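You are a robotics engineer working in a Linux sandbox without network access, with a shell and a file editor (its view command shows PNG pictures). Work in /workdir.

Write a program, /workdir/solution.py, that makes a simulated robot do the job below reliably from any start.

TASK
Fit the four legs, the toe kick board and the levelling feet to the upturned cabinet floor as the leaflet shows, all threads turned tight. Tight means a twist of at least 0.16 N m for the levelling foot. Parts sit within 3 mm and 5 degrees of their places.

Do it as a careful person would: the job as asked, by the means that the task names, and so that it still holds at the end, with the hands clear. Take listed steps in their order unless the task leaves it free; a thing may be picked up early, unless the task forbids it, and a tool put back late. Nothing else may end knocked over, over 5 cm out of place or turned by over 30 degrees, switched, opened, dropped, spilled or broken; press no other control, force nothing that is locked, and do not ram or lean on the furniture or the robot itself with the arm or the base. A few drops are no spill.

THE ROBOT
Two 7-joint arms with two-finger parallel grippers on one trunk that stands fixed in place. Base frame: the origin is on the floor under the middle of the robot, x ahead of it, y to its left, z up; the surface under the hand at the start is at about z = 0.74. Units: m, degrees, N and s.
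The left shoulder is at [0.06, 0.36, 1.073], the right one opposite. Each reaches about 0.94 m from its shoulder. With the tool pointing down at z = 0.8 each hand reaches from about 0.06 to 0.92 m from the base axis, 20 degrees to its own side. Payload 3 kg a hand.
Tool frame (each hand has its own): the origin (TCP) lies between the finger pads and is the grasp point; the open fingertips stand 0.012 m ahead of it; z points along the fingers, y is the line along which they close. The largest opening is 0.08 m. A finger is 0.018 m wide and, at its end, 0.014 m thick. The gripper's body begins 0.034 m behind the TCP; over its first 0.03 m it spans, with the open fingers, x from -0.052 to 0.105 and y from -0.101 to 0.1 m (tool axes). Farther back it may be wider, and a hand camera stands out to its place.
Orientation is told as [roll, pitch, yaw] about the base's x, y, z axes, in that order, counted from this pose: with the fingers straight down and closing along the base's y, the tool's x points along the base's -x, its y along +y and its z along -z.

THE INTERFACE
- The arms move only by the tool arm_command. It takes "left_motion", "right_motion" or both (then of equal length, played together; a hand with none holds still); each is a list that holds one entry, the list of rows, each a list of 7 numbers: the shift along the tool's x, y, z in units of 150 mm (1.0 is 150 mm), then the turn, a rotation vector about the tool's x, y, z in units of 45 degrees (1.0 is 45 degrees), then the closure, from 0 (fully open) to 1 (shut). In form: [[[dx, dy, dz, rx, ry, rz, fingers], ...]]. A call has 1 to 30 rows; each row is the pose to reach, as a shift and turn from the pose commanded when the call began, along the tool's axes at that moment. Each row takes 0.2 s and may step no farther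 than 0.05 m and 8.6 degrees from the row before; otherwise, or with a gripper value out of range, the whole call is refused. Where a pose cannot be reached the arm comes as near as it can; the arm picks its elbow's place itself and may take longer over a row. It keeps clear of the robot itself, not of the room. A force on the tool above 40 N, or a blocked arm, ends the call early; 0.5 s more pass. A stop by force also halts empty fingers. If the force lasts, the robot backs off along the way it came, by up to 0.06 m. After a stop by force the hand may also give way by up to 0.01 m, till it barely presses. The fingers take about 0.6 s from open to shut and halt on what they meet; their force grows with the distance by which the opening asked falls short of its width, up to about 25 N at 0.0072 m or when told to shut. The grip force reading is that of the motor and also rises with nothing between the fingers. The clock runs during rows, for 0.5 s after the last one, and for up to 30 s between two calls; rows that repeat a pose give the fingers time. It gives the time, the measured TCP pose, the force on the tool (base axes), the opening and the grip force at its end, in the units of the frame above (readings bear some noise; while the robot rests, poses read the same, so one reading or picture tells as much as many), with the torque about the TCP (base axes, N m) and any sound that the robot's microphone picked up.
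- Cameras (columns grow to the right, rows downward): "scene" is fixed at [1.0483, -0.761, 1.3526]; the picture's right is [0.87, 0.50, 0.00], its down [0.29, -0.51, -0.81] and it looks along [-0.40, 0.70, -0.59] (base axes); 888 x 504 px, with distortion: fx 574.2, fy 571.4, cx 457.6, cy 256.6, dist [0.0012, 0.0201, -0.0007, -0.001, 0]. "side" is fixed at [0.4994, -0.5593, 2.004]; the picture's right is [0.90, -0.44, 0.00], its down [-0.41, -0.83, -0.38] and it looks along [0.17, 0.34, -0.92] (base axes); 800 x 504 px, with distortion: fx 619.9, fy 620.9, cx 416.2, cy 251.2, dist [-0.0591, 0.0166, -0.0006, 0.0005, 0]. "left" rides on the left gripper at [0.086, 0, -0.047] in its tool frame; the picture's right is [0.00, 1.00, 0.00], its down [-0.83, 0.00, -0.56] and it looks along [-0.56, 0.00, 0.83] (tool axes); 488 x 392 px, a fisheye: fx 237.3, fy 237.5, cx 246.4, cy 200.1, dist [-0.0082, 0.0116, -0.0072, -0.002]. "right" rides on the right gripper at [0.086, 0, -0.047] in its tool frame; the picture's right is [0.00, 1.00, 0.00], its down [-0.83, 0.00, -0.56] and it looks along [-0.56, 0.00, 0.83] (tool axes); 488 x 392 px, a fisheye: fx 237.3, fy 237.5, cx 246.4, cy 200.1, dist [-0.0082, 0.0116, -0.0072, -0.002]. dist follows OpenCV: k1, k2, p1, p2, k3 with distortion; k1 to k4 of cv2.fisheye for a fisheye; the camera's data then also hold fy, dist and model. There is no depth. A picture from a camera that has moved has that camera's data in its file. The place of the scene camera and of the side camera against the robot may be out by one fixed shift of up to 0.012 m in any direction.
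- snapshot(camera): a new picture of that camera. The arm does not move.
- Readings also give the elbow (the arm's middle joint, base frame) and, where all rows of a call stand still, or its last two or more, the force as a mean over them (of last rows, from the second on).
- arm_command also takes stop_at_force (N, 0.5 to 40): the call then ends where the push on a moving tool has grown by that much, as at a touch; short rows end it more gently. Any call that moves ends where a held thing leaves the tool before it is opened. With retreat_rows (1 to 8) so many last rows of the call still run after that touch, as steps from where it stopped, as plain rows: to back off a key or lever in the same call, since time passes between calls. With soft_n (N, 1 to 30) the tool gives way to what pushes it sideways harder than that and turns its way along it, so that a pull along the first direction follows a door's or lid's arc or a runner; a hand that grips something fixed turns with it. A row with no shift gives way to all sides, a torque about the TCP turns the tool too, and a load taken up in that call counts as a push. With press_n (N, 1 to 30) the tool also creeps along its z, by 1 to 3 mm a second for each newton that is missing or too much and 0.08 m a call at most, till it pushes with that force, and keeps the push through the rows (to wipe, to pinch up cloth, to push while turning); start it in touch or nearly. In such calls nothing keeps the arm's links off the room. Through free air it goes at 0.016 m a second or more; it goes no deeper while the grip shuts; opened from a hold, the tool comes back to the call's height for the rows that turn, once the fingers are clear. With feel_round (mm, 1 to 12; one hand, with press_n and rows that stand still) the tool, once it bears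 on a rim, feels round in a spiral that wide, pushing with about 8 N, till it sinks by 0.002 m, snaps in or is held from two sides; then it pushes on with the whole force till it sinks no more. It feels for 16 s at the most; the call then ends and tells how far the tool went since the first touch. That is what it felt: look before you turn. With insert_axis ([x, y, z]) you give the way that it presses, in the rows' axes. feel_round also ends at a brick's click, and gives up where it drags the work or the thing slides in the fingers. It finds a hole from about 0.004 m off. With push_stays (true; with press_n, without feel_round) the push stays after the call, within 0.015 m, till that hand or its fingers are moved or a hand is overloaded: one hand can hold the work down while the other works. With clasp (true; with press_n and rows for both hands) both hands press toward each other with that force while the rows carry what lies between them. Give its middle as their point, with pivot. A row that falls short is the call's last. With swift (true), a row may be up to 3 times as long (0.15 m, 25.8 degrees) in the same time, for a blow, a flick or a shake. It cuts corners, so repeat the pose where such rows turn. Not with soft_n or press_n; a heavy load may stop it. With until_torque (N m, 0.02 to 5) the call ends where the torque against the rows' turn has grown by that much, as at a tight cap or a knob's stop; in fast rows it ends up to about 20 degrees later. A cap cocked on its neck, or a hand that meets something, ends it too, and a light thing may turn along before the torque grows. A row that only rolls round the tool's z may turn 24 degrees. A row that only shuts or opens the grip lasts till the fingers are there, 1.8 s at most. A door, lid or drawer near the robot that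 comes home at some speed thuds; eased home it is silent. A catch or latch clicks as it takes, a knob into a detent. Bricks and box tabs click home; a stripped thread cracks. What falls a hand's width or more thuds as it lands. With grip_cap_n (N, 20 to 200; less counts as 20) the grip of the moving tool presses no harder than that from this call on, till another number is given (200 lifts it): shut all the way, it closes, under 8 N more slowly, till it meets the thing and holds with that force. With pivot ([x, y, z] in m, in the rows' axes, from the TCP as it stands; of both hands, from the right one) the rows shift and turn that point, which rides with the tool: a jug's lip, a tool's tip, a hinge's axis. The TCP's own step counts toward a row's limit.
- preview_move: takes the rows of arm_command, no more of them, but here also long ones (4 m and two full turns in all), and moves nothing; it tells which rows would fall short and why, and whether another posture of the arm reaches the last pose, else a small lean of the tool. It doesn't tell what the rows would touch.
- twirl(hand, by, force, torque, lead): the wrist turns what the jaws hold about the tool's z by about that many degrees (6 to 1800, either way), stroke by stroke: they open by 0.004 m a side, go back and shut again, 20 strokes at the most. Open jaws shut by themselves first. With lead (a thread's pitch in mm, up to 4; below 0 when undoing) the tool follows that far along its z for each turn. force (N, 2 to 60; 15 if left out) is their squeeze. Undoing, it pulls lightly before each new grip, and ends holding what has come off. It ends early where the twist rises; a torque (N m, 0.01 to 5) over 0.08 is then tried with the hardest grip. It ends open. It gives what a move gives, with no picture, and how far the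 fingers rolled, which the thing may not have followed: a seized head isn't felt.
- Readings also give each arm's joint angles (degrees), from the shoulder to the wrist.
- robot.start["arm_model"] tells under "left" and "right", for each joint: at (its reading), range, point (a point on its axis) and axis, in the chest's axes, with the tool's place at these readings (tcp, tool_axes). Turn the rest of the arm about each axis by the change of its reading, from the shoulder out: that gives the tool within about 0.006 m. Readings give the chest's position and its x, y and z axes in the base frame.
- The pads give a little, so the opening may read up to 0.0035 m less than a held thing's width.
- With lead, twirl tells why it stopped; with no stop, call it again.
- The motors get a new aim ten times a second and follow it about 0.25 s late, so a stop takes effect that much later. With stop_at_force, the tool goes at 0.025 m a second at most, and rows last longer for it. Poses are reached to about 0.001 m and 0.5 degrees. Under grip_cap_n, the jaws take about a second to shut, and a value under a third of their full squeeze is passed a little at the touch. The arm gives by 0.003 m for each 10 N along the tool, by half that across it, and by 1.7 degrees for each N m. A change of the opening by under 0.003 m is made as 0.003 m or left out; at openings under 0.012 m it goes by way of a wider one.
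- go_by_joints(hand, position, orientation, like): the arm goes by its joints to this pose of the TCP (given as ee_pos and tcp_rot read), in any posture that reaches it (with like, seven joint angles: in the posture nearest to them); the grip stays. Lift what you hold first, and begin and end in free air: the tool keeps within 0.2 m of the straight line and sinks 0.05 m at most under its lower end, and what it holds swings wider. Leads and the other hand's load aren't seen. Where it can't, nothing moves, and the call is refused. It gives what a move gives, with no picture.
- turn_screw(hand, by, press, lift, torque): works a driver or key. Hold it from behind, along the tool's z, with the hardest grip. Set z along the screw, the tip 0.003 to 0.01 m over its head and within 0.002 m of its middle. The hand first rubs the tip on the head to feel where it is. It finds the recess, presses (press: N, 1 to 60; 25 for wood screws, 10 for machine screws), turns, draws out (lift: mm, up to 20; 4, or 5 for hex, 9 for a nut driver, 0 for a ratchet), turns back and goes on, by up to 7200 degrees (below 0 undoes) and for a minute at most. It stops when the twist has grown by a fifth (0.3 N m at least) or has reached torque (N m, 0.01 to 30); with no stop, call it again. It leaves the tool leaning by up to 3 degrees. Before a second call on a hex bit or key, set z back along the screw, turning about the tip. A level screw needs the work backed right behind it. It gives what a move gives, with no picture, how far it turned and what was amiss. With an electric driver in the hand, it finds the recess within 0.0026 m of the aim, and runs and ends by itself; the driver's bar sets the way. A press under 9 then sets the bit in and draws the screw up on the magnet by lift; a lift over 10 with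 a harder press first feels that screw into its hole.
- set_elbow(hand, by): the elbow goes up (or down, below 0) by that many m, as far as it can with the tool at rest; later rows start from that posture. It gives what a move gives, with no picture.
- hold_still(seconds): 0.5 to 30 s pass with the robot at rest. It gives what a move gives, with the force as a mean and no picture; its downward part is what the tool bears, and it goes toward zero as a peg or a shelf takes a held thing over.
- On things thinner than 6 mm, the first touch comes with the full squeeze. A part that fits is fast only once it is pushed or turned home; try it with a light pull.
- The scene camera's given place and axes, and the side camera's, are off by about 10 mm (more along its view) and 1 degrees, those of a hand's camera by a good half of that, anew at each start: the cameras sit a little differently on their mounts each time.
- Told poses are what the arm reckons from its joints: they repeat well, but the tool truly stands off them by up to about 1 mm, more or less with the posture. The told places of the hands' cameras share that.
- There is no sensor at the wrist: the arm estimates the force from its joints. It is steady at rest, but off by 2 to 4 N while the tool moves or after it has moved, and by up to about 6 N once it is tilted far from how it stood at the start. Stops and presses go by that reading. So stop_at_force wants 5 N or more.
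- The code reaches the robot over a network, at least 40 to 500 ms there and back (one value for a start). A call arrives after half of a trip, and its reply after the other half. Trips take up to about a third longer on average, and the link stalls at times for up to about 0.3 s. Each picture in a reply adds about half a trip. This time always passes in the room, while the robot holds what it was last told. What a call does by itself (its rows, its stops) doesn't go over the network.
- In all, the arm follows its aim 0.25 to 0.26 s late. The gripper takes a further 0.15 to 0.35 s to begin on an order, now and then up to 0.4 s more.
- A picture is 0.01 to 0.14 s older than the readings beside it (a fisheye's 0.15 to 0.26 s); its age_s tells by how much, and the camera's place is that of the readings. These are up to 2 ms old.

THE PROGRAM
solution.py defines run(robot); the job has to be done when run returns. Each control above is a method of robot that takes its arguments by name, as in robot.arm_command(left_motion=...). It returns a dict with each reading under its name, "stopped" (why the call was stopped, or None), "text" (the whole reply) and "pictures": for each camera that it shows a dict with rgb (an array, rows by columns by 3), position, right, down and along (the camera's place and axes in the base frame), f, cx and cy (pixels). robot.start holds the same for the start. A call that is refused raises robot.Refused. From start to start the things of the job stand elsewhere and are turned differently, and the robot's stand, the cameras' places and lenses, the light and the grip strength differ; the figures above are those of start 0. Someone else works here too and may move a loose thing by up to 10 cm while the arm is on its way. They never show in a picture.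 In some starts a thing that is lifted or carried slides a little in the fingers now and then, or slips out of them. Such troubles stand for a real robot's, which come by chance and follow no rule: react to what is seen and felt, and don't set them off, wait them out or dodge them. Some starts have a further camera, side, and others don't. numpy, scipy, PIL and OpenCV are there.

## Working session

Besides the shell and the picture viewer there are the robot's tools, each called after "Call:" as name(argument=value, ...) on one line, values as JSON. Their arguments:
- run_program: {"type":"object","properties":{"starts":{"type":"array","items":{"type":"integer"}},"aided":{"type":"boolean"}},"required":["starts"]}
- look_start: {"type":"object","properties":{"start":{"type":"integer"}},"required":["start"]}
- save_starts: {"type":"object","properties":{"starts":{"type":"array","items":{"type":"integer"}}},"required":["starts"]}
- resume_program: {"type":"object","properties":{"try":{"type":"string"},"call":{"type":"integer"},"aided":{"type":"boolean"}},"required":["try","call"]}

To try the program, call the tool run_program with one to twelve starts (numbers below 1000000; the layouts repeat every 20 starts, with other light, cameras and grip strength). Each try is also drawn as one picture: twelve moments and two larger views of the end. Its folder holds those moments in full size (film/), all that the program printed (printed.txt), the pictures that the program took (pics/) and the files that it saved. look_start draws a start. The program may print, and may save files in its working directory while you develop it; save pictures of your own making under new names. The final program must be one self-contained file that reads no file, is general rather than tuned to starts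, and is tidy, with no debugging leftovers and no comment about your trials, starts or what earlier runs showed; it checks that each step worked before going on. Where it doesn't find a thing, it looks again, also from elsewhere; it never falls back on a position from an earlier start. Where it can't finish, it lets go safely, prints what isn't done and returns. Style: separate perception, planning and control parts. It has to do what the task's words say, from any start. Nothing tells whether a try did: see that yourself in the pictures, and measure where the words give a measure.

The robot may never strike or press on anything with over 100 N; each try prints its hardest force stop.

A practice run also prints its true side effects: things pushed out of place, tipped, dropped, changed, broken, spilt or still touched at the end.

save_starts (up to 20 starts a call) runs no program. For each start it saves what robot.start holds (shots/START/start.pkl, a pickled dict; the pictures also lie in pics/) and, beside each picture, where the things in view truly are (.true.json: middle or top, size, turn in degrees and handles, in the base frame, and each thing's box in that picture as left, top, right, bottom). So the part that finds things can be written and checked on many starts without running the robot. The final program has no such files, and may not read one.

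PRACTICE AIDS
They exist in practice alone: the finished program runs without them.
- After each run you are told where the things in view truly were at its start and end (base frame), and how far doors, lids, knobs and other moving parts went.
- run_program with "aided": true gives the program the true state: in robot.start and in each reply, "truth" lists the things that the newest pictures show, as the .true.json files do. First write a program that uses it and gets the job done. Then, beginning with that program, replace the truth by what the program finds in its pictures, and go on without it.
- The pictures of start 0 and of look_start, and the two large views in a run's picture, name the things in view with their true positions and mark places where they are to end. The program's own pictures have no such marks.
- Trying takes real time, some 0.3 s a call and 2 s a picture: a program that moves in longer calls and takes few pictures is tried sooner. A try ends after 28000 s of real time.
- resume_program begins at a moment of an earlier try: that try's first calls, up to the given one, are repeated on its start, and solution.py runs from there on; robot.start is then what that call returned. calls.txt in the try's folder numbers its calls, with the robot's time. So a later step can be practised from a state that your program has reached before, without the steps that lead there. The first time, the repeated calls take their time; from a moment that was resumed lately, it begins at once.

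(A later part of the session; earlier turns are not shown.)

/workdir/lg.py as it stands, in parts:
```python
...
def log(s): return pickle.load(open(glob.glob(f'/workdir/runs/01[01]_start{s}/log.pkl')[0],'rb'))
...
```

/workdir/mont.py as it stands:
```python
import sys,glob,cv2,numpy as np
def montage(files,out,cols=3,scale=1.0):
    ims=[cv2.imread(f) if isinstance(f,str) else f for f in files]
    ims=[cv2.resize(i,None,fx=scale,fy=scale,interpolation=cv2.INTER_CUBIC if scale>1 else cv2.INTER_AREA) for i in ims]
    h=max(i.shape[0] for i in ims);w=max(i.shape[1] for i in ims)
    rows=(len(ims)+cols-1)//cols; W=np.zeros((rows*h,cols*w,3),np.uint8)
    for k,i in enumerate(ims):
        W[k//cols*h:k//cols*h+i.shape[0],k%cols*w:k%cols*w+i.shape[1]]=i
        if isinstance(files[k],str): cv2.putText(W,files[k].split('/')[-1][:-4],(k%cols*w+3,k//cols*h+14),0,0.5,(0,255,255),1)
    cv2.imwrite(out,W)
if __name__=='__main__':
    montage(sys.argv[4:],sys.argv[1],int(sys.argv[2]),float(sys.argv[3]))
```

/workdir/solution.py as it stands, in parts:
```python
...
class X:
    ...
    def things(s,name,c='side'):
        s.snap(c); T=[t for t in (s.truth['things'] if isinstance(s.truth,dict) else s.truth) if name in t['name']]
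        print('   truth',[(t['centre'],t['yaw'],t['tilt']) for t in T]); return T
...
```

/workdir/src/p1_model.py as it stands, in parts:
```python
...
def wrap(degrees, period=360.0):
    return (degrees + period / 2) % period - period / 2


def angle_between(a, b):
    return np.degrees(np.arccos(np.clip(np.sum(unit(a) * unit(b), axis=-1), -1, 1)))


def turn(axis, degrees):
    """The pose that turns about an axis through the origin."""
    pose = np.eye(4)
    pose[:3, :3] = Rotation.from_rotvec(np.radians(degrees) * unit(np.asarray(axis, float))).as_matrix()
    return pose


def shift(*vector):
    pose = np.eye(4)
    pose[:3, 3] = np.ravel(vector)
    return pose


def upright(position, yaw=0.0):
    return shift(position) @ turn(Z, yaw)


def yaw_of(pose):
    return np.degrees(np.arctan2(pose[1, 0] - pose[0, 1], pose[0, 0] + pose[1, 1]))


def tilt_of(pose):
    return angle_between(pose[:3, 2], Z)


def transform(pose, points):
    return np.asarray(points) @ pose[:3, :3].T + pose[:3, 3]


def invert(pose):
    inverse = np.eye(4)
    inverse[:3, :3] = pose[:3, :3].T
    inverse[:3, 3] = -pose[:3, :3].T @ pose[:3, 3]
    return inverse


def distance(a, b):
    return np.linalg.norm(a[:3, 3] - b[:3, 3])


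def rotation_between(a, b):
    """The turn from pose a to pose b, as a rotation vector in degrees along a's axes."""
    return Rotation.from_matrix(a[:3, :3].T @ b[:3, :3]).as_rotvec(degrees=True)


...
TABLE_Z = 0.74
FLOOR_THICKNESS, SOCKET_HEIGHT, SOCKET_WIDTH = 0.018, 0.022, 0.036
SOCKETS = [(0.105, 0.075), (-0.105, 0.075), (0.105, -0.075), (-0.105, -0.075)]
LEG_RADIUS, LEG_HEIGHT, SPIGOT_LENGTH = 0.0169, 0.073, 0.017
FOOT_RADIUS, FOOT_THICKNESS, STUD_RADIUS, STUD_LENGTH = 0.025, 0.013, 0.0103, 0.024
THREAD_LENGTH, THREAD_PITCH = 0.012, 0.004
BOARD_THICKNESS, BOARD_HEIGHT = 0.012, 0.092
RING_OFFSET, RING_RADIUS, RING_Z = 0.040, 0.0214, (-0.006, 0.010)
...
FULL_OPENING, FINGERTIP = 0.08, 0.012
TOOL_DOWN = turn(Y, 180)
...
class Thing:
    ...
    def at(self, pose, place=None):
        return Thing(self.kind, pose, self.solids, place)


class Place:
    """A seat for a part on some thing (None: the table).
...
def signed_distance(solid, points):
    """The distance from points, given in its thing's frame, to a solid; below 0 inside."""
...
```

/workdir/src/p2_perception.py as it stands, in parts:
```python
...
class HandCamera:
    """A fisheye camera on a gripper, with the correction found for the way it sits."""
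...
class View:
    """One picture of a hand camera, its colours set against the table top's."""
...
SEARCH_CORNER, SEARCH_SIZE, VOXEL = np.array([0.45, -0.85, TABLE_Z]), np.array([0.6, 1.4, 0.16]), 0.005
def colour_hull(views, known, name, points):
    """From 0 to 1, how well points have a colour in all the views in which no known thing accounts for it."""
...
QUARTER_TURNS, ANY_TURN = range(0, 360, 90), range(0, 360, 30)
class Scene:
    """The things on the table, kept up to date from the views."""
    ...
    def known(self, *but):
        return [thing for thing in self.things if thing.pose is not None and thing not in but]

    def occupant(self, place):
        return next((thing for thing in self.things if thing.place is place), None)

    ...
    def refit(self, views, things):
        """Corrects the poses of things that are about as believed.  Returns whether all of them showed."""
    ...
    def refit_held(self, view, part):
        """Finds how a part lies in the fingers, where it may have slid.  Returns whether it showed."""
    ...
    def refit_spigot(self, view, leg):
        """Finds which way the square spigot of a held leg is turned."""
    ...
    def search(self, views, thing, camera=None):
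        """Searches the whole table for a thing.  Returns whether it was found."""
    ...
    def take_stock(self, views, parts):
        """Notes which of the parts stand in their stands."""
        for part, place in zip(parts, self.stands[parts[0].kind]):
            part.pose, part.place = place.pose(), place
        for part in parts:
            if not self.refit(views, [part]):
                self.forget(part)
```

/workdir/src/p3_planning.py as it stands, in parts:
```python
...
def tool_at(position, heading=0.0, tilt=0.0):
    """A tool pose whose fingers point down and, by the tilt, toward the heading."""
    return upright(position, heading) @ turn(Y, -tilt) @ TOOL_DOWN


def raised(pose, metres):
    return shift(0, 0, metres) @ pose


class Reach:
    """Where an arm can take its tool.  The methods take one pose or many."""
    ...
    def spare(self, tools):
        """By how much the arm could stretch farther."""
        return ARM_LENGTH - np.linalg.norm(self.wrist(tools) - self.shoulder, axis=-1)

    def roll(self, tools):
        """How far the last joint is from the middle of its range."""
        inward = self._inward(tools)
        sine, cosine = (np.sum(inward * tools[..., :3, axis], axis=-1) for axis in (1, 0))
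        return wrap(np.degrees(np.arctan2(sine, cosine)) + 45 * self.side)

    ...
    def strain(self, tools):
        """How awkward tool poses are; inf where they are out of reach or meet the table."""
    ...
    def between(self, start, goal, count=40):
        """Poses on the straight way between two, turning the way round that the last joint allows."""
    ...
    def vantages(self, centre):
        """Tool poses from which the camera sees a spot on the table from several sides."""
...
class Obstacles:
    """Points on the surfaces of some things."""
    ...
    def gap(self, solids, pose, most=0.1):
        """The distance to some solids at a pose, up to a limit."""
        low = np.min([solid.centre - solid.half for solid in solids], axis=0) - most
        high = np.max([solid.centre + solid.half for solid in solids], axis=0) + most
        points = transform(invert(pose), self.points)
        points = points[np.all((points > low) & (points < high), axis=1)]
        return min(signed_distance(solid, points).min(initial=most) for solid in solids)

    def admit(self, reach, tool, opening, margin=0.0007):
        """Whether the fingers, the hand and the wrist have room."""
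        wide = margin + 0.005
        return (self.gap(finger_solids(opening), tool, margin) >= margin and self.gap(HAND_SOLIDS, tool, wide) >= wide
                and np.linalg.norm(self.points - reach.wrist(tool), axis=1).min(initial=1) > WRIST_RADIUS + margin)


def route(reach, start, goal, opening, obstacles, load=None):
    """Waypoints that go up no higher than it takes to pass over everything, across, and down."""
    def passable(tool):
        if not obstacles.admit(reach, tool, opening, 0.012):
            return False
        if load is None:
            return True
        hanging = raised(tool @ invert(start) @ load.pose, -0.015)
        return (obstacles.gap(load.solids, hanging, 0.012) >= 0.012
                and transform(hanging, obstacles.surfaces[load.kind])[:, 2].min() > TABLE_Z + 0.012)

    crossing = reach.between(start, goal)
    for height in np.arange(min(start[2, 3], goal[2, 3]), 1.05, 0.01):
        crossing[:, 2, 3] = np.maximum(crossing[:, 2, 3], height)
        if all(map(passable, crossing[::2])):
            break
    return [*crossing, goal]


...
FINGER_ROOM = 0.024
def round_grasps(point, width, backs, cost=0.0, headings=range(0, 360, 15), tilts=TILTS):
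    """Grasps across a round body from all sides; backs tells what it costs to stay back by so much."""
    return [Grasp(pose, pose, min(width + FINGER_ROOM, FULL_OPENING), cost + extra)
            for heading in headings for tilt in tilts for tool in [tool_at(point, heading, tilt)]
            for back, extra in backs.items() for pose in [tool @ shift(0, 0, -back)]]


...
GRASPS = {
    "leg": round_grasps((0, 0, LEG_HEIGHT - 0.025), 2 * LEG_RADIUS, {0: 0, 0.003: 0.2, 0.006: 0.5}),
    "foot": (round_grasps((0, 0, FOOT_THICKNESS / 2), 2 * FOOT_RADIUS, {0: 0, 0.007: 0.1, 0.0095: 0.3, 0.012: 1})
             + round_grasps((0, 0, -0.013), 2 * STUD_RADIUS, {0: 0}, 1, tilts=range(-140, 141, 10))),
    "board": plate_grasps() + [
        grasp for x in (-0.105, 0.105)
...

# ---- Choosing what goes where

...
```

```bash
cd /workdir && python - <<'E'
p='/workdir/src/p3_planning.py'; s=open(p).read()
s=s[:s.index('# ---- Choosing what goes where')]
s=s.replace('''"""Waypoints that go up no higher than it takes to pass over everything, across, and down."""''','''"""Three stretches of waypoints: up, no higher than it takes to pass over everything; across; down."""''')
s=s.replace("    return [*crossing, goal]\n","    return [[crossing[0]], list(crossing), [goal]]\n")
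s+='''def floor_grasps(scene):
    """Grasps by which to draw the floor along: on each socket, or on the topmost part in it."""
    grasps = []
    for x, y in SOCKETS:
        point, width = (x, y, 0.02), SOCKET_WIDTH
        for part in scene.riders(scene.floor):
            seat = transform(invert(scene.floor.pose), part.pose[:3, 3])
            if part.kind != "board" and np.hypot(seat[0] - x, seat[1] - y) < 0.02:
                rise, radius = (LEG_HEIGHT - 0.03, LEG_RADIUS) if part.kind == "leg" else (FOOT_THICKNESS, FOOT_RADIUS)
                point, width = seat + rise * Z, 2 * radius
        grasps += round_grasps(point, width, {0: 0}, 20 * point[2] + 2 * y, QUARTER_TURNS, (0, -15, 15))
    return grasps


# ---- Choosing what goes where

Move = namedtuple("Move", "cost arm part grasp place yaw")

# By how much a part is tipped over when it is let go on the table, and by how much it then lies.
RESTS = {"leg": [(90, 90)], "foot": [(56, 56), (75, 56)], "board": [(-90, -90)]}


def lying(kind, spot, heading, tipped):
    """The pose of a part that touches the table at a spot, its lower end tipped toward a heading."""
    pose = upright([*spot, 0], heading - 90 * np.sign(tipped)) @ turn(X, tipped)
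    return raised(pose, TABLE_Z - transform(pose, Obstacles.surfaces[kind])[:, 2].min())


class Planner:
    """Chooses arms, grasps and places from what is believed about the scene."""

    def __init__(self, scene, arms):
        self.scene, self.arms = scene, arms

    @staticmethod
    def _within_reach(part, pose, places, arms, grasps):
        """The moves of a part from a pose (None: it is in the hand) to the places, the easiest first."""
        approaches, holds, _, costs = (np.array(column) for column in zip(*grasps))
        targets = [(arm, place, yaw) for arm in arms for place in places for yaw in place.yaws]
        picks = {arm: costs + (0 if pose is None else arm.reach.strain(pose @ approaches)) for arm in arms}
        table = np.full((len(targets), len(grasps)), np.inf)
        for row, (arm, place, yaw) in zip(table, targets):
            usable = np.isfinite(picks[arm])
            row[usable] = picks[arm][usable] + arm.reach.strain(place.pose(yaw) @ holds[usable])
        possible = np.flatnonzero(np.isfinite(table))
        for index in possible[np.argsort(table.flat[possible])]:
            arm, place, yaw = targets[index // len(grasps)]
            yield Move(table.flat[index], arm, part, grasps[index % len(grasps)], place, yaw)

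    def moves(self, part, places, pose=None, grasps=None):
        """The moves of a part to the places for which there is also room, the easiest first."""
        pose = part.pose if pose is None else pose
        riders = self.scene.riders(part)
        others = self.scene.known(part, *riders)
        before, after = Obstacles(others + riders + [part.at(pose)]), Obstacles(others)
        pickable, trials = {}, 0
        for move in self._within_reach(part, pose, places, self.arms, grasps or GRASPS[part.kind]):
            key, reach, grasp = (move.arm, id(move.grasp)), move.arm.reach, move.grasp
            if key not in pickable:
                pickable[key] = all(before.admit(reach, raised(pose @ grasp.approach, rise), grasp.opening)
                                    for rise in (0, 0.015, 0.03))
            if pickable[key]:
                if after.admit(reach, move.place.pose(move.yaw) @ grasp.hold, grasp.opening):
                    yield move
                trials += 1
                if trials > 400:
                    return

    def placing(self, move, places, hold):
        """The easiest way to one of the places for a part that is in the hand with this hold."""
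        grasp, obstacles = move.grasp._replace(hold=hold), Obstacles(self.scene.known(move.part))
        for option in self._within_reach(move.part, None, places, [move.arm], [grasp]):
            if obstacles.admit(move.arm.reach, option.place.pose(option.yaw) @ hold, grasp.opening):
                return option
        return None

    def next_moves(self, parts, places):
        """Moves that bring one of the parts to one of the places or nearer to that, the best first.

        Parts and places are paired so that no part is left with a place that no arm can take it to.
        """
        def least_cost(part, place):
            moves = self._within_reach(part, part.pose, [place], self.arms, GRASPS[part.kind])
            return next((move.cost for move in moves), 100)

        parts = sorted(parts, key=lambda part: part.pose[0, 3])
        for i, j in zip(*linear_sum_assignment([[least_cost(part, place) for place in places] for part in parts])):
            yield from itertools.islice(self.moves(parts[i], [places[j]]), 4)
        for part in parts:
            yield from itertools.islice(self.moves(part, places), 4)
        for part in parts:
            yield from self.detours(part, places)

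    def free_stands(self, kind):
        return [place for place in self.scene.stands[kind] if not self.scene.occupant(place)]

    def detours(self, part, places):
        """Moves that put a part in a stand or on the table so that it can be taken better from there."""
        stands = [stand for stand in self.free_stands(part.kind) if any(self.moves(part, places, stand.pose()))]
        for stand in stands:
            yield from itertools.islice(self.moves(part, [stand]), 4)
        for place, rest in itertools.islice(self.table_places(part), 24):
            moves = list(itertools.islice(self.moves(part, [place]), 2))
            if moves and any(self.moves(part, places + stands, rest)):
                yield from moves

    def table_places(self, part):
        """Places on the bare table where a part may be laid down, each with the pose that it comes to."""
        corner, step, surface = SEARCH_CORNER[:2], 0.01, Obstacles.surfaces[part.kind]
        shape = np.rint(SEARCH_SIZE[:2] / step).astype(int)
        spots = corner + step * np.indices(shape).reshape(2, -1).T
        points = np.column_stack([spots, np.full(len(spots), TABLE_Z)])
        bare = self.scene.is_bare(points)
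        for solid in part.solids:
            bare |= signed_distance(solid, transform(invert(part.pose), points)) < 0.03
        bare = cv2.erode(np.uint8(bare.reshape(shape)), np.ones((5, 5)), borderValue=0) > 0
        obstacles, yaws = Obstacles(self.scene.known(part)), (0,) if part.kind == "board" else range(0, 360, 15)
        spots = spots.reshape(*shape, 2)[::5, ::5][bare[::5, ::5]]
        remoteness = np.linalg.norm(spots - part.pose[:2, 3], axis=1) + spots[:, 0]
        for spot, turned, (release, rest) in itertools.product(spots[np.argsort(remoteness)], (0, -50, 50),
                                                                RESTS[part.kind]):
            heading = min((arm.reach.heading(spot) for arm in self.arms), key=abs) + turned
            pose = lying(part.kind, spot, heading, rest)
            cells = np.clip(np.rint((transform(pose, surface)[:, :2] - corner) / step).astype(int), 0, shape - 1)
            if bare[cells[:, 0], cells[:, 1]].all() and obstacles.gap(part.solids, pose) > 0.03:
                yield Place(None, lying(part.kind, spot, heading, release), yaws), pose

    def socket_spare(self, floor_pose):
        """By how much the arms could stretch farther when working straight down at the farthest socket."""
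        tools = np.array([tool_at(transform(floor_pose, (x, y, LEG_HEIGHT + 0.05))) for x, y in SOCKETS])
        return np.max([arm.reach.spare(tools) for arm in self.arms], axis=0).min()

    def working_place(self):
        """The nearest place for the floor, square to the robot, with all sockets in reach and room around it."""
        floor, obstacles = self.scene.floor, Obstacles(self.scene.known(self.scene.floor))
        steps = sorted(itertools.product(np.arange(-0.25, 0.25, 0.005), repeat=2), key=lambda step: np.hypot(*step))
        for room in (0.075, 0.05, 0.02):
            for step in steps:
                pose = upright(floor.pose[:3, 3] + (*step, 0), -90)
                if self.socket_spare(pose) > 0.05 and obstacles.gap(floor.solids[:1], pose) > room:
                    return Place(None, pose)
        return None
'''
open(p,'w').write(s)
p='/workdir/src/p2_perception.py'; s=open(p).read()
s=s.rstrip()+'''

    def note_place(self, part, places):
        """Notes which of the places a part sits in, if any."""
        for place in places:
            for yaw in place.yaws:
                seat = place.pose(yaw)
                askew = (np.linalg.norm(rotation_between(seat, part.pose)) if part.kind == "board"
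                         else angle_between(seat[:3, 2], part.pose[:3, 2]))
                if distance(seat, part.pose) < 0.004 and askew < 6 and not self.occupant(place):
                    part.pose, part.place = seat, place

    def is_bare(self, points):
        """Whether the bare table top shows at each of some points."""
        return colour_hull(self.views, self.known(), "table", points) > 0.35
'''
open(p,'w').write(s)
E
cat > src/p4_control.py <<'E'


# =============================================================================================
# Control
# =============================================================================================

SHIFT_UNIT, TURN_UNIT, ROWS_A_CALL, TURN_A_ROW = 0.15, 45.0, 22, 7.5


class Mishap(Exception):
    """A step went wrong in a way that another look and another try may mend."""


class Dropped(Mishap):
    """The part has left the fingers."""


def spaced(waypoints, step):
    """Evenly spaced poses along waypoints, from after the first to the last."""
    turns = [rotation_between(a, b) for a, b in zip(waypoints, waypoints[1:])]
    efforts = np.cumsum([0] + [max(distance(a, b) / step, np.linalg.norm(turned) / TURN_A_ROW, 1e-6)
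                               for a, b, turned in zip(waypoints, waypoints[1:], turns)])
    poses = []
    for index in np.interp(np.linspace(0, efforts[-1], int(efforts[-1]) + 2)[1:], efforts, range(len(efforts))):
        k = min(int(index), len(turns) - 1)
        share = index - k
        pose = waypoints[k] @ turn(turns[k], share * np.linalg.norm(turns[k]))
        pose[:3, 3] += share * (waypoints[k + 1][:3, 3] - waypoints[k][:3, 3])
        poses.append(pose)
    return poses


class Arm:
    """One arm with its gripper and its camera, and the part that it holds."""

    def __init__(self, robot, name):
        self.robot, self.name = robot, name
        self.reach = Reach(np.add(robot.start["chest position"], robot.start["arm_model"][name]["point"][0]))
        self.camera = HandCamera(robot.start["pictures"][name])
        self.closure, self.load, self.hold = 0.0, None, None
        self._read(robot.start)

    def _read(self, reply):
        self.pose = shift(reply[self.name + "_ee_pos"])
        self.pose[:3, :3] = Rotation.from_euler("xyz", reply[self.name + "_tcp_rot"], degrees=True).as_matrix()
        self.pose = self.pose @ TOOL_DOWN
        self.opening, self.stopped = reply[self.name + "_gripper_width"], reply.get("stopped") or ""
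        if self.load:
            self.load.pose = self.pose @ invert(self.hold)
            if "left the tool" in self.stopped or self.opening < 0.004:
                raise Dropped(f"the {self.load.kind} left the fingers")

    def _motion(self, poses):
        rows = [[*transform(invert(self.pose), pose[:3, 3]) / SHIFT_UNIT,
                 *rotation_between(self.pose, pose) / TURN_UNIT, self.closure] for pose in poses]
        return {self.name + "_motion": [np.array(rows).tolist()]}

    def _command(self, poses, **options):
        self._read(self.robot.arm_command(**self._motion(poses), **options))

    def can_follow(self, waypoints):
        return "short" not in self.robot.preview_move(**self._motion(waypoints))["text"]

    def follow(self, stretches, step=0.035):
        """Goes through free air along stretches of waypoints, and comes to rest."""
        poses = [self.pose]
        for stretch in stretches:
            if any(distance(poses[-1], pose) > 0.002 for pose in stretch) or stretch is stretches[-1] or len(stretch) > 1:
                poses += spaced([poses[-1], *stretch], step)
                poses.append(poses[-1])
        poses = poses[1:] + poses[-1:] * 2
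        for part in np.array_split(poses, -(-len(poses) // ROWS_A_CALL)):
            self._command(part)
            if self.stopped:
                raise Mishap(f"the {self.name} arm was stopped: {self.stopped}")

    def go(self, goal, step=0.02):
        self.follow([[goal]], step)

    def feel_toward(self, waypoints, force):
        """Goes slowly along waypoints till the push grows by a force.  Returns whether it got there."""
        poses = spaced([self.pose, *waypoints], 0.01)
        for part in np.array_split(poses + poses[-1:], -(-len(poses) // ROWS_A_CALL)):
            self._command(part, stop_at_force=force)
            if self.stopped:
                return False
        return True

    def feel_for_hole(self, force):
        """Presses the held part down on a rim and feels round for the hole."""
        self._command([self.pose] * 3, press_n=force, feel_round=4, insert_axis=list(-self.pose[2, :3]))

    def wait(self, seconds):
        self._read(self.robot.hold_still(seconds=seconds))

    def aim_opening(self, width):
        """Sets the opening that the fingers go to with the next motion."""
        self.closure = float(np.clip(1 - width / FULL_OPENING, 0, 1))

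    def shut(self):
        """Shuts the fingers.  Returns whether something is between them."""
        self.aim_opening(0)
        self._command([self.pose])
        return self.opening > 0.006

    def take(self, part, hold):
        self.load, self.hold, part.place = part, hold, None

    def release(self, width=FULL_OPENING):
        self.load = None
        self.aim_opening(width)
        self._command([self.pose])

    def twirl(self, degrees, torque):
        """Screws in what is between the fingers.  Returns whether the twist rose to the torque."""
        lead = 1000 * THREAD_PITCH * float(np.sign(degrees))
        self._read(self.robot.twirl(hand=self.name, by=degrees, force=20, torque=torque, lead=lead))
        self.aim_opening(self.opening)
        return "torque" in self.stopped

    def look(self):
        picture = self.robot.snapshot(camera=self.name)["pictures"][self.name]
        return View(self.camera, picture, self.pose, self.opening)
E
cat > src/p5_job.py <<'E'


# =============================================================================================
# The job
# =============================================================================================

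HOVER = 0.055
TIGHTENING_TORQUE = 0.3
TRIES = 6
SEARCH_SPOTS = [(0.72, -0.2), (0.72, 0.1), (0.72, -0.5), (0.72, 0.35), (0.88, -0.3), (0.88, 0.2), (0.7, -0.7)]


class CannotGoOn(Exception):
    """The job cannot be finished."""


class Job:
    """The leaflet's steps: the legs, the board, the feet."""

    def __init__(self, robot):
        self.arms = [Arm(robot, "right"), Arm(robot, "left")]
        self.scene = Scene()
        self.planner = Planner(self.scene, self.arms)
        floor = self.scene.floor
        self.sockets = [Place(floor, shift(x, y, SOCKET_HEIGHT), QUARTER_TURNS, SPIGOT_LENGTH) for x, y in SOCKETS]
        self.board_place = Place(floor, shift(0, SOCKETS[0][1] + RING_OFFSET, BOARD_HEIGHT / 2),
                                 depth=SOCKET_HEIGHT + LEG_HEIGHT - BOARD_HEIGHT / 2 - RING_Z[0])
        self.threads = [Place(leg, shift(0, 0, LEG_HEIGHT + THREAD_LENGTH), ANY_TURN, STUD_LENGTH - THREAD_LENGTH)
                        for leg in self.scene.legs]
        self.goals = {"leg": self.sockets, "board": [self.board_place], "foot": self.threads}
        self.working_place, self.tight = None, set()

    def do(self):
        self.survey()
        self.fill(self.scene.legs)
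        self.fill([self.scene.board])
        self.fill(self.scene.feet)
        for foot in self.scene.feet:
            self.tighten(foot)

    # ---- Getting about

    def travel(self, arm, goal):
        """Takes an arm to a pose over whatever is in the way, the other arm being out of its way."""
        self.make_way(arm)
        self.pass_over(arm, goal)

    def pass_over(self, arm, goal):
        obstacles = Obstacles(self.scene.known(arm.load))
        arm.follow(route(arm.reach, arm.pose, goal, arm.opening, obstacles, arm.load))

    def make_way(self, arm=None):
        for other in self.arms:
            if other is not arm and distance(other.pose, other.reach.rest) > 0.02:
                self.pass_over(other, other.reach.rest)

    def nearest_arm(self, position):
        return max(self.arms, key=lambda arm: arm.reach.spare(tool_at([*position[:2], 0.9])))

    # ---- Looking

    def look(self, arm):
        self.scene.views.append(arm.look())
        return self.scene.views[-1]

    def look_around(self, arm, spot):
        views = []
        arm.aim_opening(FULL_OPENING)
        for pose in arm.reach.vantages(spot):
            self.travel(arm, pose)
            views.append(self.look(arm))
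        return views

    def survey(self):
        """Finds out how each camera sits on its hand, and where everything is."""
        scene = self.scene
        views = [view for arm in self.arms for view in self.calibrate(arm)]
        for thing in (scene.rack, scene.board):
            if not scene.search(views, thing):
                self.find(thing)
        scene.take_stock(views, scene.legs)
        scene.take_stock(views, scene.feet)
        scene.holder.pose = scene.board.pose
        if not (scene.refit(views, [scene.holder]) or scene.search(views, scene.holder)):
            self.find(scene.holder)
        scene.note_place(scene.board, scene.stands["board"])
        self.working_place = self.planner.working_place()
        if self.working_place is None:
            raise CannotGoOn("there is no room for the cabinet floor within reach")

    def calibrate(self, arm):
        floor = self.scene.floor
        for spot in ([] if floor.pose is None else [floor.pose[:2, 3]]) + SEARCH_SPOTS:
            views = self.look_around(arm, spot)
            if self.scene.search(views, floor, arm.camera):
                return views
        raise CannotGoOn("the cabinet floor is not to be seen")

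    def find(self, thing):
        """Looks for a thing where it was last, then all over the table."""
        spots = list(SEARCH_SPOTS)
        if thing.pose is not None:
            last = thing.pose[:2, 3]
            spots = [last] + sorted(spots, key=lambda spot: np.linalg.norm(spot - last))
        thing.place = None
        for spot in spots:
            if self.scene.search(self.look_around(self.nearest_arm(spot), spot), thing):
                if thing.kind in self.goals:
                    self.scene.note_place(thing, self.goals[thing.kind] + self.scene.stands[thing.kind])
                return
        raise CannotGoOn(f"a {thing.kind} is not to be found")

    def confirm(self, view, thing):
        """Corrects the poses of a thing and of what it sits on.  What isn't there is looked for anew."""
        bases = [thing]
        while bases[0].place and bases[0].place.base:
            bases.insert(0, bases[0].place.base)
        for base in bases:
            if not self.scene.refit([view], [base]):
                raise Astray(base)

    # ---- The floor

    def bring_floor_within_reach(self):
        """Draws the floor to where the hands can work straight down at all four sockets."""
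        floor, goal = self.scene.floor, self.working_place.pose()
        for _ in range(TRIES):
            if (self.planner.socket_spare(floor.pose) > 0.03 and distance(floor.pose, goal) < 0.02
                    and abs(wrap(yaw_of(floor.pose) - yaw_of(goal))) < 6):
                return
            move = self.first_possible(self.planner.moves(floor, [self.working_place], grasps=floor_grasps(self.scene)))
            self.attempt(self.draw_floor, move)
        raise CannotGoOn("the cabinet floor would not come within reach")

    def draw_floor(self, move):
        arm, floor = move.arm, move.part
        self.grasp(move)
        hold, start, goal = invert(floor.pose) @ arm.pose, floor.pose, move.place.pose()
        arm.feel_toward([pose @ hold for pose in spaced([start, goal], 0.01)], 25)
        self.scene.move(floor, arm.pose @ invert(hold))
        self.let_go(move)

    # ---- Carrying a part to its place

    def fill(self, parts):
        """Brings each of some parts of one kind to a place of its own."""
        places = self.goals[parts[0].kind]
        for _ in range(len(parts) + 2 * TRIES):
            for part in parts:
                if part.pose is None:
                    self.find(part)
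            loose = [part for part in parts if part.place not in places]
            if not loose:
                return
            self.bring_floor_within_reach()
            free = [place for place in places if not self.scene.occupant(place)]
            self.attempt(self.carry, self.first_possible(self.planner.next_moves(loose, free)))
        raise CannotGoOn(f"a {parts[0].kind} would not go into its place")

    def first_possible(self, moves):
        """The first of some moves whose poses the arm says that it reaches."""
        for move in moves:
            arm = move.arm
            self.make_way(arm)
            pick, put = move.part.pose @ move.grasp.approach, move.place.pose(move.yaw) @ move.grasp.hold
            stops = [arm.pose, raised(pick, HOVER), pick, raised(put, move.place.depth + HOVER), put]
            if arm.can_follow([pose for a, b in zip(stops, stops[1:]) for pose in arm.reach.between(a, b, 6)[1:]]):
                return move
        raise CannotGoOn("a part lies where no hand can take it")

    def attempt(self, step, move):
        """Tries a step; after a mishap, frees the hand and finds out where things are now."""
        arm = move.arm
        try:
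            step(move)
        except Mishap as mishap:
            print("Trying again:", mishap)
            lost = {getattr(mishap, "thing", move.part), arm.load} - {None}
            if arm.load and not isinstance(mishap, Dropped):
                self.put_down(arm)
            arm.release(min(arm.opening + FINGER_ROOM, FULL_OPENING))
            arm.go(raised(arm.pose, HOVER))
            for thing in sorted(lost, key=self.scene.things.index):
                self.find(thing)

    def put_down(self, arm):
        """Lowers what a hand holds till it rests on something."""
        try:
            arm.feel_toward([raised(arm.pose, TABLE_Z - arm.pose[2, 3])], 8)
        except Dropped:
            pass

    def grasp(self, move):
        """Hovers over a thing, looks where it is now, goes down around it and shuts the fingers."""
        arm, part, approach = move.arm, move.part, move.grasp.approach
        arm.aim_opening(move.grasp.opening)
        self.travel(arm, raised(part.pose @ approach, HOVER))
        for _ in range(3):
            before = part.pose
            self.confirm(self.look(arm), part)
            goal = part.pose @ approach
            arm.go(raised(goal, HOVER))
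            if distance(before, part.pose) < 0.005:
                break
        if not (arm.feel_toward([goal], 10) or arm.feel_toward([goal], 12)) and distance(arm.pose, goal) > 0.004:
            raise Mishap(f"the fingers met something at the {part.kind}")
        if not arm.shut():
            raise Mishap(f"the fingers missed the {part.kind}")

    def carry(self, move):
        arm, part = move.arm, move.part
        self.grasp(move)
        depth = part.place.depth if part.place else 0.02
        square = move.grasp.approach is move.grasp.hold
        arm.take(part, invert(part.pose) @ arm.pose if square else move.grasp.hold)
        arm.go(raised(arm.pose, depth + 0.015), step=0.008)
        self.check_hold(arm, self.look(arm), spigot=True)
        places = [move.place] + [place for place in self.goals[part.kind] + self.scene.stands[part.kind]
                                 if not self.scene.occupant(place)]
        move = next(filter(None, (self.planner.placing(move, [place], arm.hold) for place in places)), None)
        if move is None:
            raise Mishap(f"the {part.kind} cannot be put anywhere as it is held")
        if move.place.base:
            self.insert(move)
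        else:
            self.travel(arm, raised(move.place.pose(move.yaw) @ arm.hold, 0.03))
            self.check_hold(arm, self.look(arm))
            arm.feel_toward([raised(move.place.pose(move.yaw) @ arm.hold, -0.001)], 8)
            raise Mishap("laid down")
        self.let_go(move)

    def check_hold(self, arm, view, spigot=False):
        """Sees how the part lies in the fingers now."""
        part = arm.load
        if not self.scene.refit_held(view, part):
            arm.wait(0.5)
            raise Mishap(f"the {part.kind} does not lie in the fingers as it should")
        if spigot and part.kind == "leg":
            self.scene.refit_spigot(view, part)
        arm.hold = invert(part.pose) @ arm.pose

    def insert(self, move):
        """Lines a held part up over its place by sight and pushes it home."""
        arm, part, place = move.arm, move.part, move.place

        def above(height):
            return raised(place.pose(move.yaw) @ arm.hold, height)

        def line_up(height):
            view = self.look(arm)
            self.check_hold(arm, view)
            self.confirm(view, place.base)
            arm.go(above(height))

        def short_of_home():
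            return part.pose[2, 3] - place.pose()[2, 3]

        self.travel(arm, above(place.depth + 0.03))
        line_up(place.depth + 0.006)
        for attempt in range(4):
            line_up(place.depth + 0.003)
            for force in (10, 15):
                arm.feel_toward([above(-0.002)], force)
                if short_of_home() < 0.002:
                    break
            else:
                self.check_hold(arm, self.look(arm))
                if attempt and short_of_home() > 0.004:
                    arm.feel_for_hole(15)
            if short_of_home() < 0.003:
                part.place = place
                return
            arm.go(above(place.depth + 0.006), step=0.008)
        raise Mishap(f"the {part.kind} would not go in")

    def let_go(self, move):
        """Opens the fingers, draws back and sees that the thing stayed as it was put."""
        arm = move.arm
        arm.release(move.grasp.opening)
        arm.go(raised(arm.pose, HOVER))
        self.confirm(self.look(arm), move.part)

    # ---- Tightening

    def tighten(self, foot):
        leg = foot.place.base
        arm = self.nearest_arm(foot.pose[:3, 3]) if self.arms[0].reach.spare(tool_at(foot.pose[:3, 3])) < 0.02 else self.arms[0]
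        stopped = False
        for _ in range(TRIES):
            top = transform(foot.pose, (0, 0, FOOT_THICKNESS))
            arm.aim_opening(0.074)
            self.travel(arm, raised(tool_at(top, arm.reach.heading(top)), 0.04))
            self.confirm(self.look(arm), foot)
            left = transform(invert(leg.pose), foot.pose[:3, 3])[2] - LEG_HEIGHT
            print("left", left, stopped)
            if stopped and left < 0.0025:
                self.tight.add(foot)
                return
            top = transform(leg.place.pose(), (0, 0, LEG_HEIGHT + max(left, 0) + FOOT_THICKNESS))
            goal = tool_at(top, arm.reach.heading(top))
            arm.go(raised(goal, 0.02))
            arm.feel_toward([goal], 10)
            stopped = arm.twirl(720, TIGHTENING_TORQUE)
            foot.pose = shift(arm.pose[:3, 3] - foot.pose[:3, 3] - FOOT_THICKNESS * Z) @ foot.pose
            arm.go(raised(arm.pose, 0.03))
        raise CannotGoOn("a foot would not turn tight")


class Astray(Mishap):
    """A thing is not where it was believed to be."""

    def __init__(self, thing):
        super().__init__(f"the {thing.kind} is not where it was")
        self.thing = thing


def run(robot):
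    job = Job(robot)
    try:
        job.do()
    except CannotGoOn as reason:
        print("Not done:", reason)
    job.make_way()
E
cat > debug.py <<'E'


# ======== development harness (not part of the final file)
import pickle as _pk, time as _time, traceback as _tb
np.set_printoptions(precision=1,suppress=True,linewidth=200)
_LOG=[]; _T=[0,None]; _JOB=[None]; _run=run
_OUT=open('out.txt','w'); _print=print
def say(*a): _print(f'{_T[0]:6.1f}',*a,file=_OUT,flush=True)
def print(*a): _print(*a); say('PRINT',*a)
_CEN={'floor':(0,0,.002),'leg':(0,0,.028),'foot':(0,0,-.0053),'board':(0,-.028,0)}
def err(th):
    if th.pose is None: return 'none'
    c=transform(th.pose,_CEN.get(th.kind,(0,0,0))); T=[t for t in _T[1] or [] if th.kind in t['name']]
    if not T: return f'{c*1e3} y{yaw_of(th.pose):.1f} t{tilt_of(th.pose):.1f}'
    t=min(T,key=lambda t:np.linalg.norm(c-t['centre']))
    return f"{c*1e3} err{(c-t['centre'])*1e3} y{yaw_of(th.pose):.1f}/{t['yaw']:.0f} t{tilt_of(th.pose):.1f}/{t['tilt']}"
class _R:
    def __init__(s,r): s.r=r; s.start=r.start; s.Refused=r.Refused; s.n=0
    def __getattr__(s,n):
        def f(**k):
            r=getattr(s.r,n)(**k); s.n+=1
            if 't' in r: _T[0]=r['t']
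            if n=='snapshot': _T[1]=r.get('truth'); s.pic=r['pictures'][k['camera']]
            ex=[x[:150] for x in r['text'].split('\n') if not x.startswith(('t:','left_','right_','chest','left joints','right joints','every row'))] if n!='snapshot' else []
            opt={a:b for a,b in k.items() if 'motion' not in a and a not in('camera','insert_axis')}
            h='left' if 'left_motion' in k or k.get('hand')=='left' else 'right'
            if ex or opt: say('   ',s.n,n,opt,r.get(h+'_ee_pos'),'F',r.get(h+'_ft_force'),'w',r.get(h+'_gripper_width'),[e.replace('the force on the tool changed by as much as was asked','FORCE')[:120 if 'FORCE' in e or 'as much' not in e else 38] for e in ex])
            return r
        return f
def _wrap(cls,name,after=None,before=None):
    f=getattr(cls,name)
    def g(*a,**k):
        if before: before(*a,**k)
        r=f(*a,**k)
        if after: after(r,*a,**k)
        return r
    setattr(cls,name,g)
_fit=fit; _Q=[]
def fit(*a,**k):
    r=_fit(*a,**k); _Q.append(max(r.values())); return r
def _q():
    s=f'q{max(_Q,default=-1):.2f}/{len(_Q)}'; _Q.clear(); return s
def _look(v,arm):
    sc=_JOB[0].scene
    _LOG.append(dict(tag=str(len(_LOG)),h=arm.name,pic=arm.robot.pic,truth=_T[1],p=arm.pose[:3,3],R=arm.pose[:3,:3],w=arm.opening,t=_T[0],n=arm.robot.n,cam=arm.camera.correction,
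        poses=[t.pose for t in sc.things],load=sc.things.index(arm.load) if arm.load else None))
_wrap(Arm,'look',_look)
_wrap(Job,'__init__',lambda r,j,*a:_JOB.__setitem__(0,j))
_wrap(Scene,'refit',lambda r,s,v,th:say(f'  v{len(_LOG)-1} refit',th[0].kind,r,_q(),err(th[0])))
_wrap(Scene,'refit_held',lambda r,s,v,p:say(f'  v{len(_LOG)-1} held',p.kind,r,_q(),err(p),'in tool',transform(invert(v.gripper.pose),p.pose[:3,3])*1e3))
_wrap(Scene,'refit_spigot',lambda r,s,v,p:say('  spigot',_q(),err(p)))
_wrap(Scene,'search',lambda r,s,v,p,c=None:say(f'  v{len(_LOG)-1} search',p.kind,r,_q(),err(p),c.correction[:3,3]*1e3 if c else ''))
def _mv(j,m):
    a=m.part.pose@m.grasp.approach; b=m.place.pose(m.yaw)@m.grasp.hold
    say(f'MOVE call {m.arm.robot.n}',m.part.kind,m.arm.name,f'cost {m.cost:.2f}',a[:3,3]*1e3,f'tilt {angle_between(a[:3,2],-Z):.0f} roll {m.arm.reach.roll(a):.0f} ->',b[:3,3]*1e3,f'tilt {angle_between(b[:3,2],-Z):.0f} roll {m.arm.reach.roll(b):.0f}',m.place.base.kind if m.place.base else 'table')
_wrap(Job,'carry',before=_mv); _wrap(Job,'draw_floor',before=_mv)
#HOOK
def run(robot):
    t=_time.process_time()
    try: _run(_R(robot))
    except Exception: say(_tb.format_exc()); raise
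    finally:
        say('END cpu',round(_time.process_time()-t)); _pk.dump(_LOG,open('log.pkl','wb'))
E
cat > build.sh <<'E'
#!/bin/bash
# build.sh [final | hookfile]
cd /workdir
cat src/p*.py > solution.py
if [ "$1" != final ]; then if [ -n "$1" ]; then sed "/^#HOOK/r $1" debug.py >> solution.py; else cat debug.py >> solution.py; fi; fi
python -c "import solution" && rm -rf __pycache__
E
chmod +x build.sh; printf '\n\n' | cat - src/p3_planning.py > /tmp/x && mv /tmp/x src/p3_planning.py; printf '\n\n' | cat - src/p2_perception.py > /tmp/x && mv /tmp/x src/p2_perception.py; sed -i -e :a -e '/^\n*$/{$d;N;ba' -e '}' src/p1_model.py; ./build.sh
cat > t3.py <<'E'
from dev import *
class A:
    def __init__(s,y): s.reach=Reach(np.array([.06,y,1.073])); s.name='left' if y>0 else 'right'
def show(m):
    a=m.part.pose@m.grasp.approach; b=m.place.pose(m.yaw)@m.grasp.hold
    print(m.part.kind,m.arm.name,f'cost {m.cost:.2f}',a[:3,3]*1e3,f'tilt {angle_between(a[:3,2],-Z):.0f} roll {m.arm.reach.roll(a):.0f} ->',b[:3,3]*1e3,f'tilt {angle_between(b[:3,2],-Z):.0f} roll {m.arm.reach.roll(b):.0f}',m.place.base.kind if m.place.base else 'table',f'{time.time()-t0:.1f}s',flush=True)
import pickle
class R: start=pickle.load(open('shots/0/start.pkl','rb'))
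def mkjob():
    j=Job(R); sc=j.scene; sc.floor.pose=upright([.773,-.177,.758],-110); sc.rack.pose=upright([.76,.1,.77]); sc.holder.pose=upright([.76,-.5,.74],180)
    for ps in(sc.legs,sc.feet,[sc.board]):
        for p,pl in zip(ps,sc.stands[ps[0].kind]): p.pose,p.place=pl.pose(),pl
    return j,sc
t0=time.time()
if __name__=='__main__':
    j,sc=mkjob(); r=j.arms[0].reach
    print([round(float(r.roll(tool_at([.7,-.36,.9],h)))) for h in(0,30,90,-90)],[round(yaw_of(p@TOOL_DOWN)) for p in r.between(tool_at([.7,-.36,.9],-100),tool_at([.7,-.36,.9],170),7)])
    w=j.planner.working_place(); print(w.pose()[:3,3],time.time()-t0)
    show(next(j.planner.moves(sc.floor,[w],grasps=floor_grasps(sc)))); sc.floor.pose=w.pose()
    for ps in(sc.legs,[sc.board],sc.feet):
        G=j.goals[ps[0].kind]
        while [p for p in ps if p.place not in G]:
            m=next(j.planner.next_moves([p for p in ps if p.place not in G],[g for g in G if not sc.occupant(g)])); show(m)
            a=raised(m.part.pose@m.grasp.approach,m.part.place.depth+.015); rt=route(m.arm.reach,a,raised(m.place.pose(m.yaw)@m.grasp.hold,m.place.depth+.03),.04,Obstacles(sc.known(m.part)),m.part.at(a@invert(m.grasp.hold))); print('    height',rt[0][0][2,3].round(3))
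            m.part.pose,m.part.place=m.place.pose(m.yaw),m.place
E
python t3.py
```

```text
[-45, -15, 45, -135] [-100, -55, -10, 35, 80, 125, 170]
[ 0.7  -0.21  0.76] 0.2872605323791504
floor right cost 0.27 [ 666.61 -250.02  778.  ] tilt 0 roll -75 -> [ 623. -317.  778.] tilt 0 roll -49 table 0.3s
leg right cost 0.02 [655. 135. 818.] tilt 0 roll -70 -> [ 623. -317.  828.] tilt 0 roll -34 floor 0.5s
    height 0.88
leg right cost 0.78 [725. 135. 818.] tilt 10 roll -52 -> [ 773. -317.  828.] tilt 10 roll -16 floor 0.7s
    height 0.88
leg left cost 0.01 [795. 135. 818.] tilt 0 roll 32 -> [ 623. -107.  828.] tilt 0 roll 55 floor 0.8s
    height 0.88
leg left cost 1.55 [864.11 135.51 820.82] tilt 20 roll 28 -> [ 772.11 -106.49  830.82] tilt 20 roll 49 floor 0.8s
    height 0.883
board right cost 0.16 [ 760. -500.  818.] tilt 0 roll -34 -> [ 813. -212.  828.] tilt 0 roll 34 floor 0.9s
    height 0.957
foot right cost 0.10 [655.   65.  783.5] tilt 0 roll -51 -> [ 623.  -317.   878.5] tilt 0 roll -49 leg 1.5s
    height 0.923
foot right cost 0.18 [724.47  64.69 783.47] tilt 5 roll -48 -> [ 772.39 -317.    878.47] tilt 5 roll -49 leg 1.9s
    height 0.922
foot left cost 0.18 [794.41  65.16 783.47] tilt 5 roll 52 -> [ 622.57 -106.57  878.47] tilt 5 roll 40 leg 2.2s
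    height 0.922
foot left cost 2.12 [861.86  65.84 785.43] tilt 20 roll 51 -> [ 770.7  -104.7   880.43] tilt 20 roll 31 leg 2.5s
    height 0.924
```

Call:
run_program(starts=[3], aided=true)

```text
start 3: the program ran to its end; ended at 243 s after 114 calls; force stops 0; side effects: none; picture: runs/013_start3/film.png
truly, at the start (base frame, m): cabinet floor middle [0.764, -0.153, 0.76], turned -103.0 degrees; cabinet leg middle [0.655, 0.135, 0.798], turned -90.0 degrees; cabinet leg middle [0.725, 0.135, 0.798], turned -90.0 degrees; cabinet leg middle [0.795, 0.135, 0.798], turned -90.0 degrees; cabinet leg middle [0.865, 0.135, 0.798], turned -90.0 degrees; toe kick board middle [0.76, -0.473, 0.794], turned 180.0 degrees; levelling foot middle [0.655, 0.065, 0.765], turned -90.0 degrees; levelling foot middle [0.725, 0.065, 0.765], turned -90.0 degrees; levelling foot middle [0.795, 0.065, 0.765], turned -90.0 degrees; levelling foot middle [0.865, 0.065, 0.765], turned -90.0 degrees
truly, at the end (base frame, m): cabinet floor middle [0.695, -0.199, 0.76], turned -91.0 degrees; cabinet leg middle [0.618, -0.303, 0.808], turned -91.0 degrees; cabinet leg middle [0.769, -0.305, 0.808], turned -91.0 degrees; cabinet leg middle [0.622, -0.093, 0.808], turned -91.0 degrees; cabinet leg middle [0.832, -0.022, 0.757], turned -71.0 degrees; toe kick board middle [0.76, -0.473, 0.794], turned 180.0 degrees; levelling foot middle [0.655, 0.065, 0.765], turned -90.0 degrees; levelling foot middle [0.725, 0.065, 0.765], turned -90.0 degrees; levelling foot middle [0.795, 0.066, 0.765], turned -90.0 degrees; levelling foot middle [0.865, 0.065, 0.765], turned -90.0 degrees
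Trying again: the leg left the fingers
Not done: a part lies where no hand can take it
```

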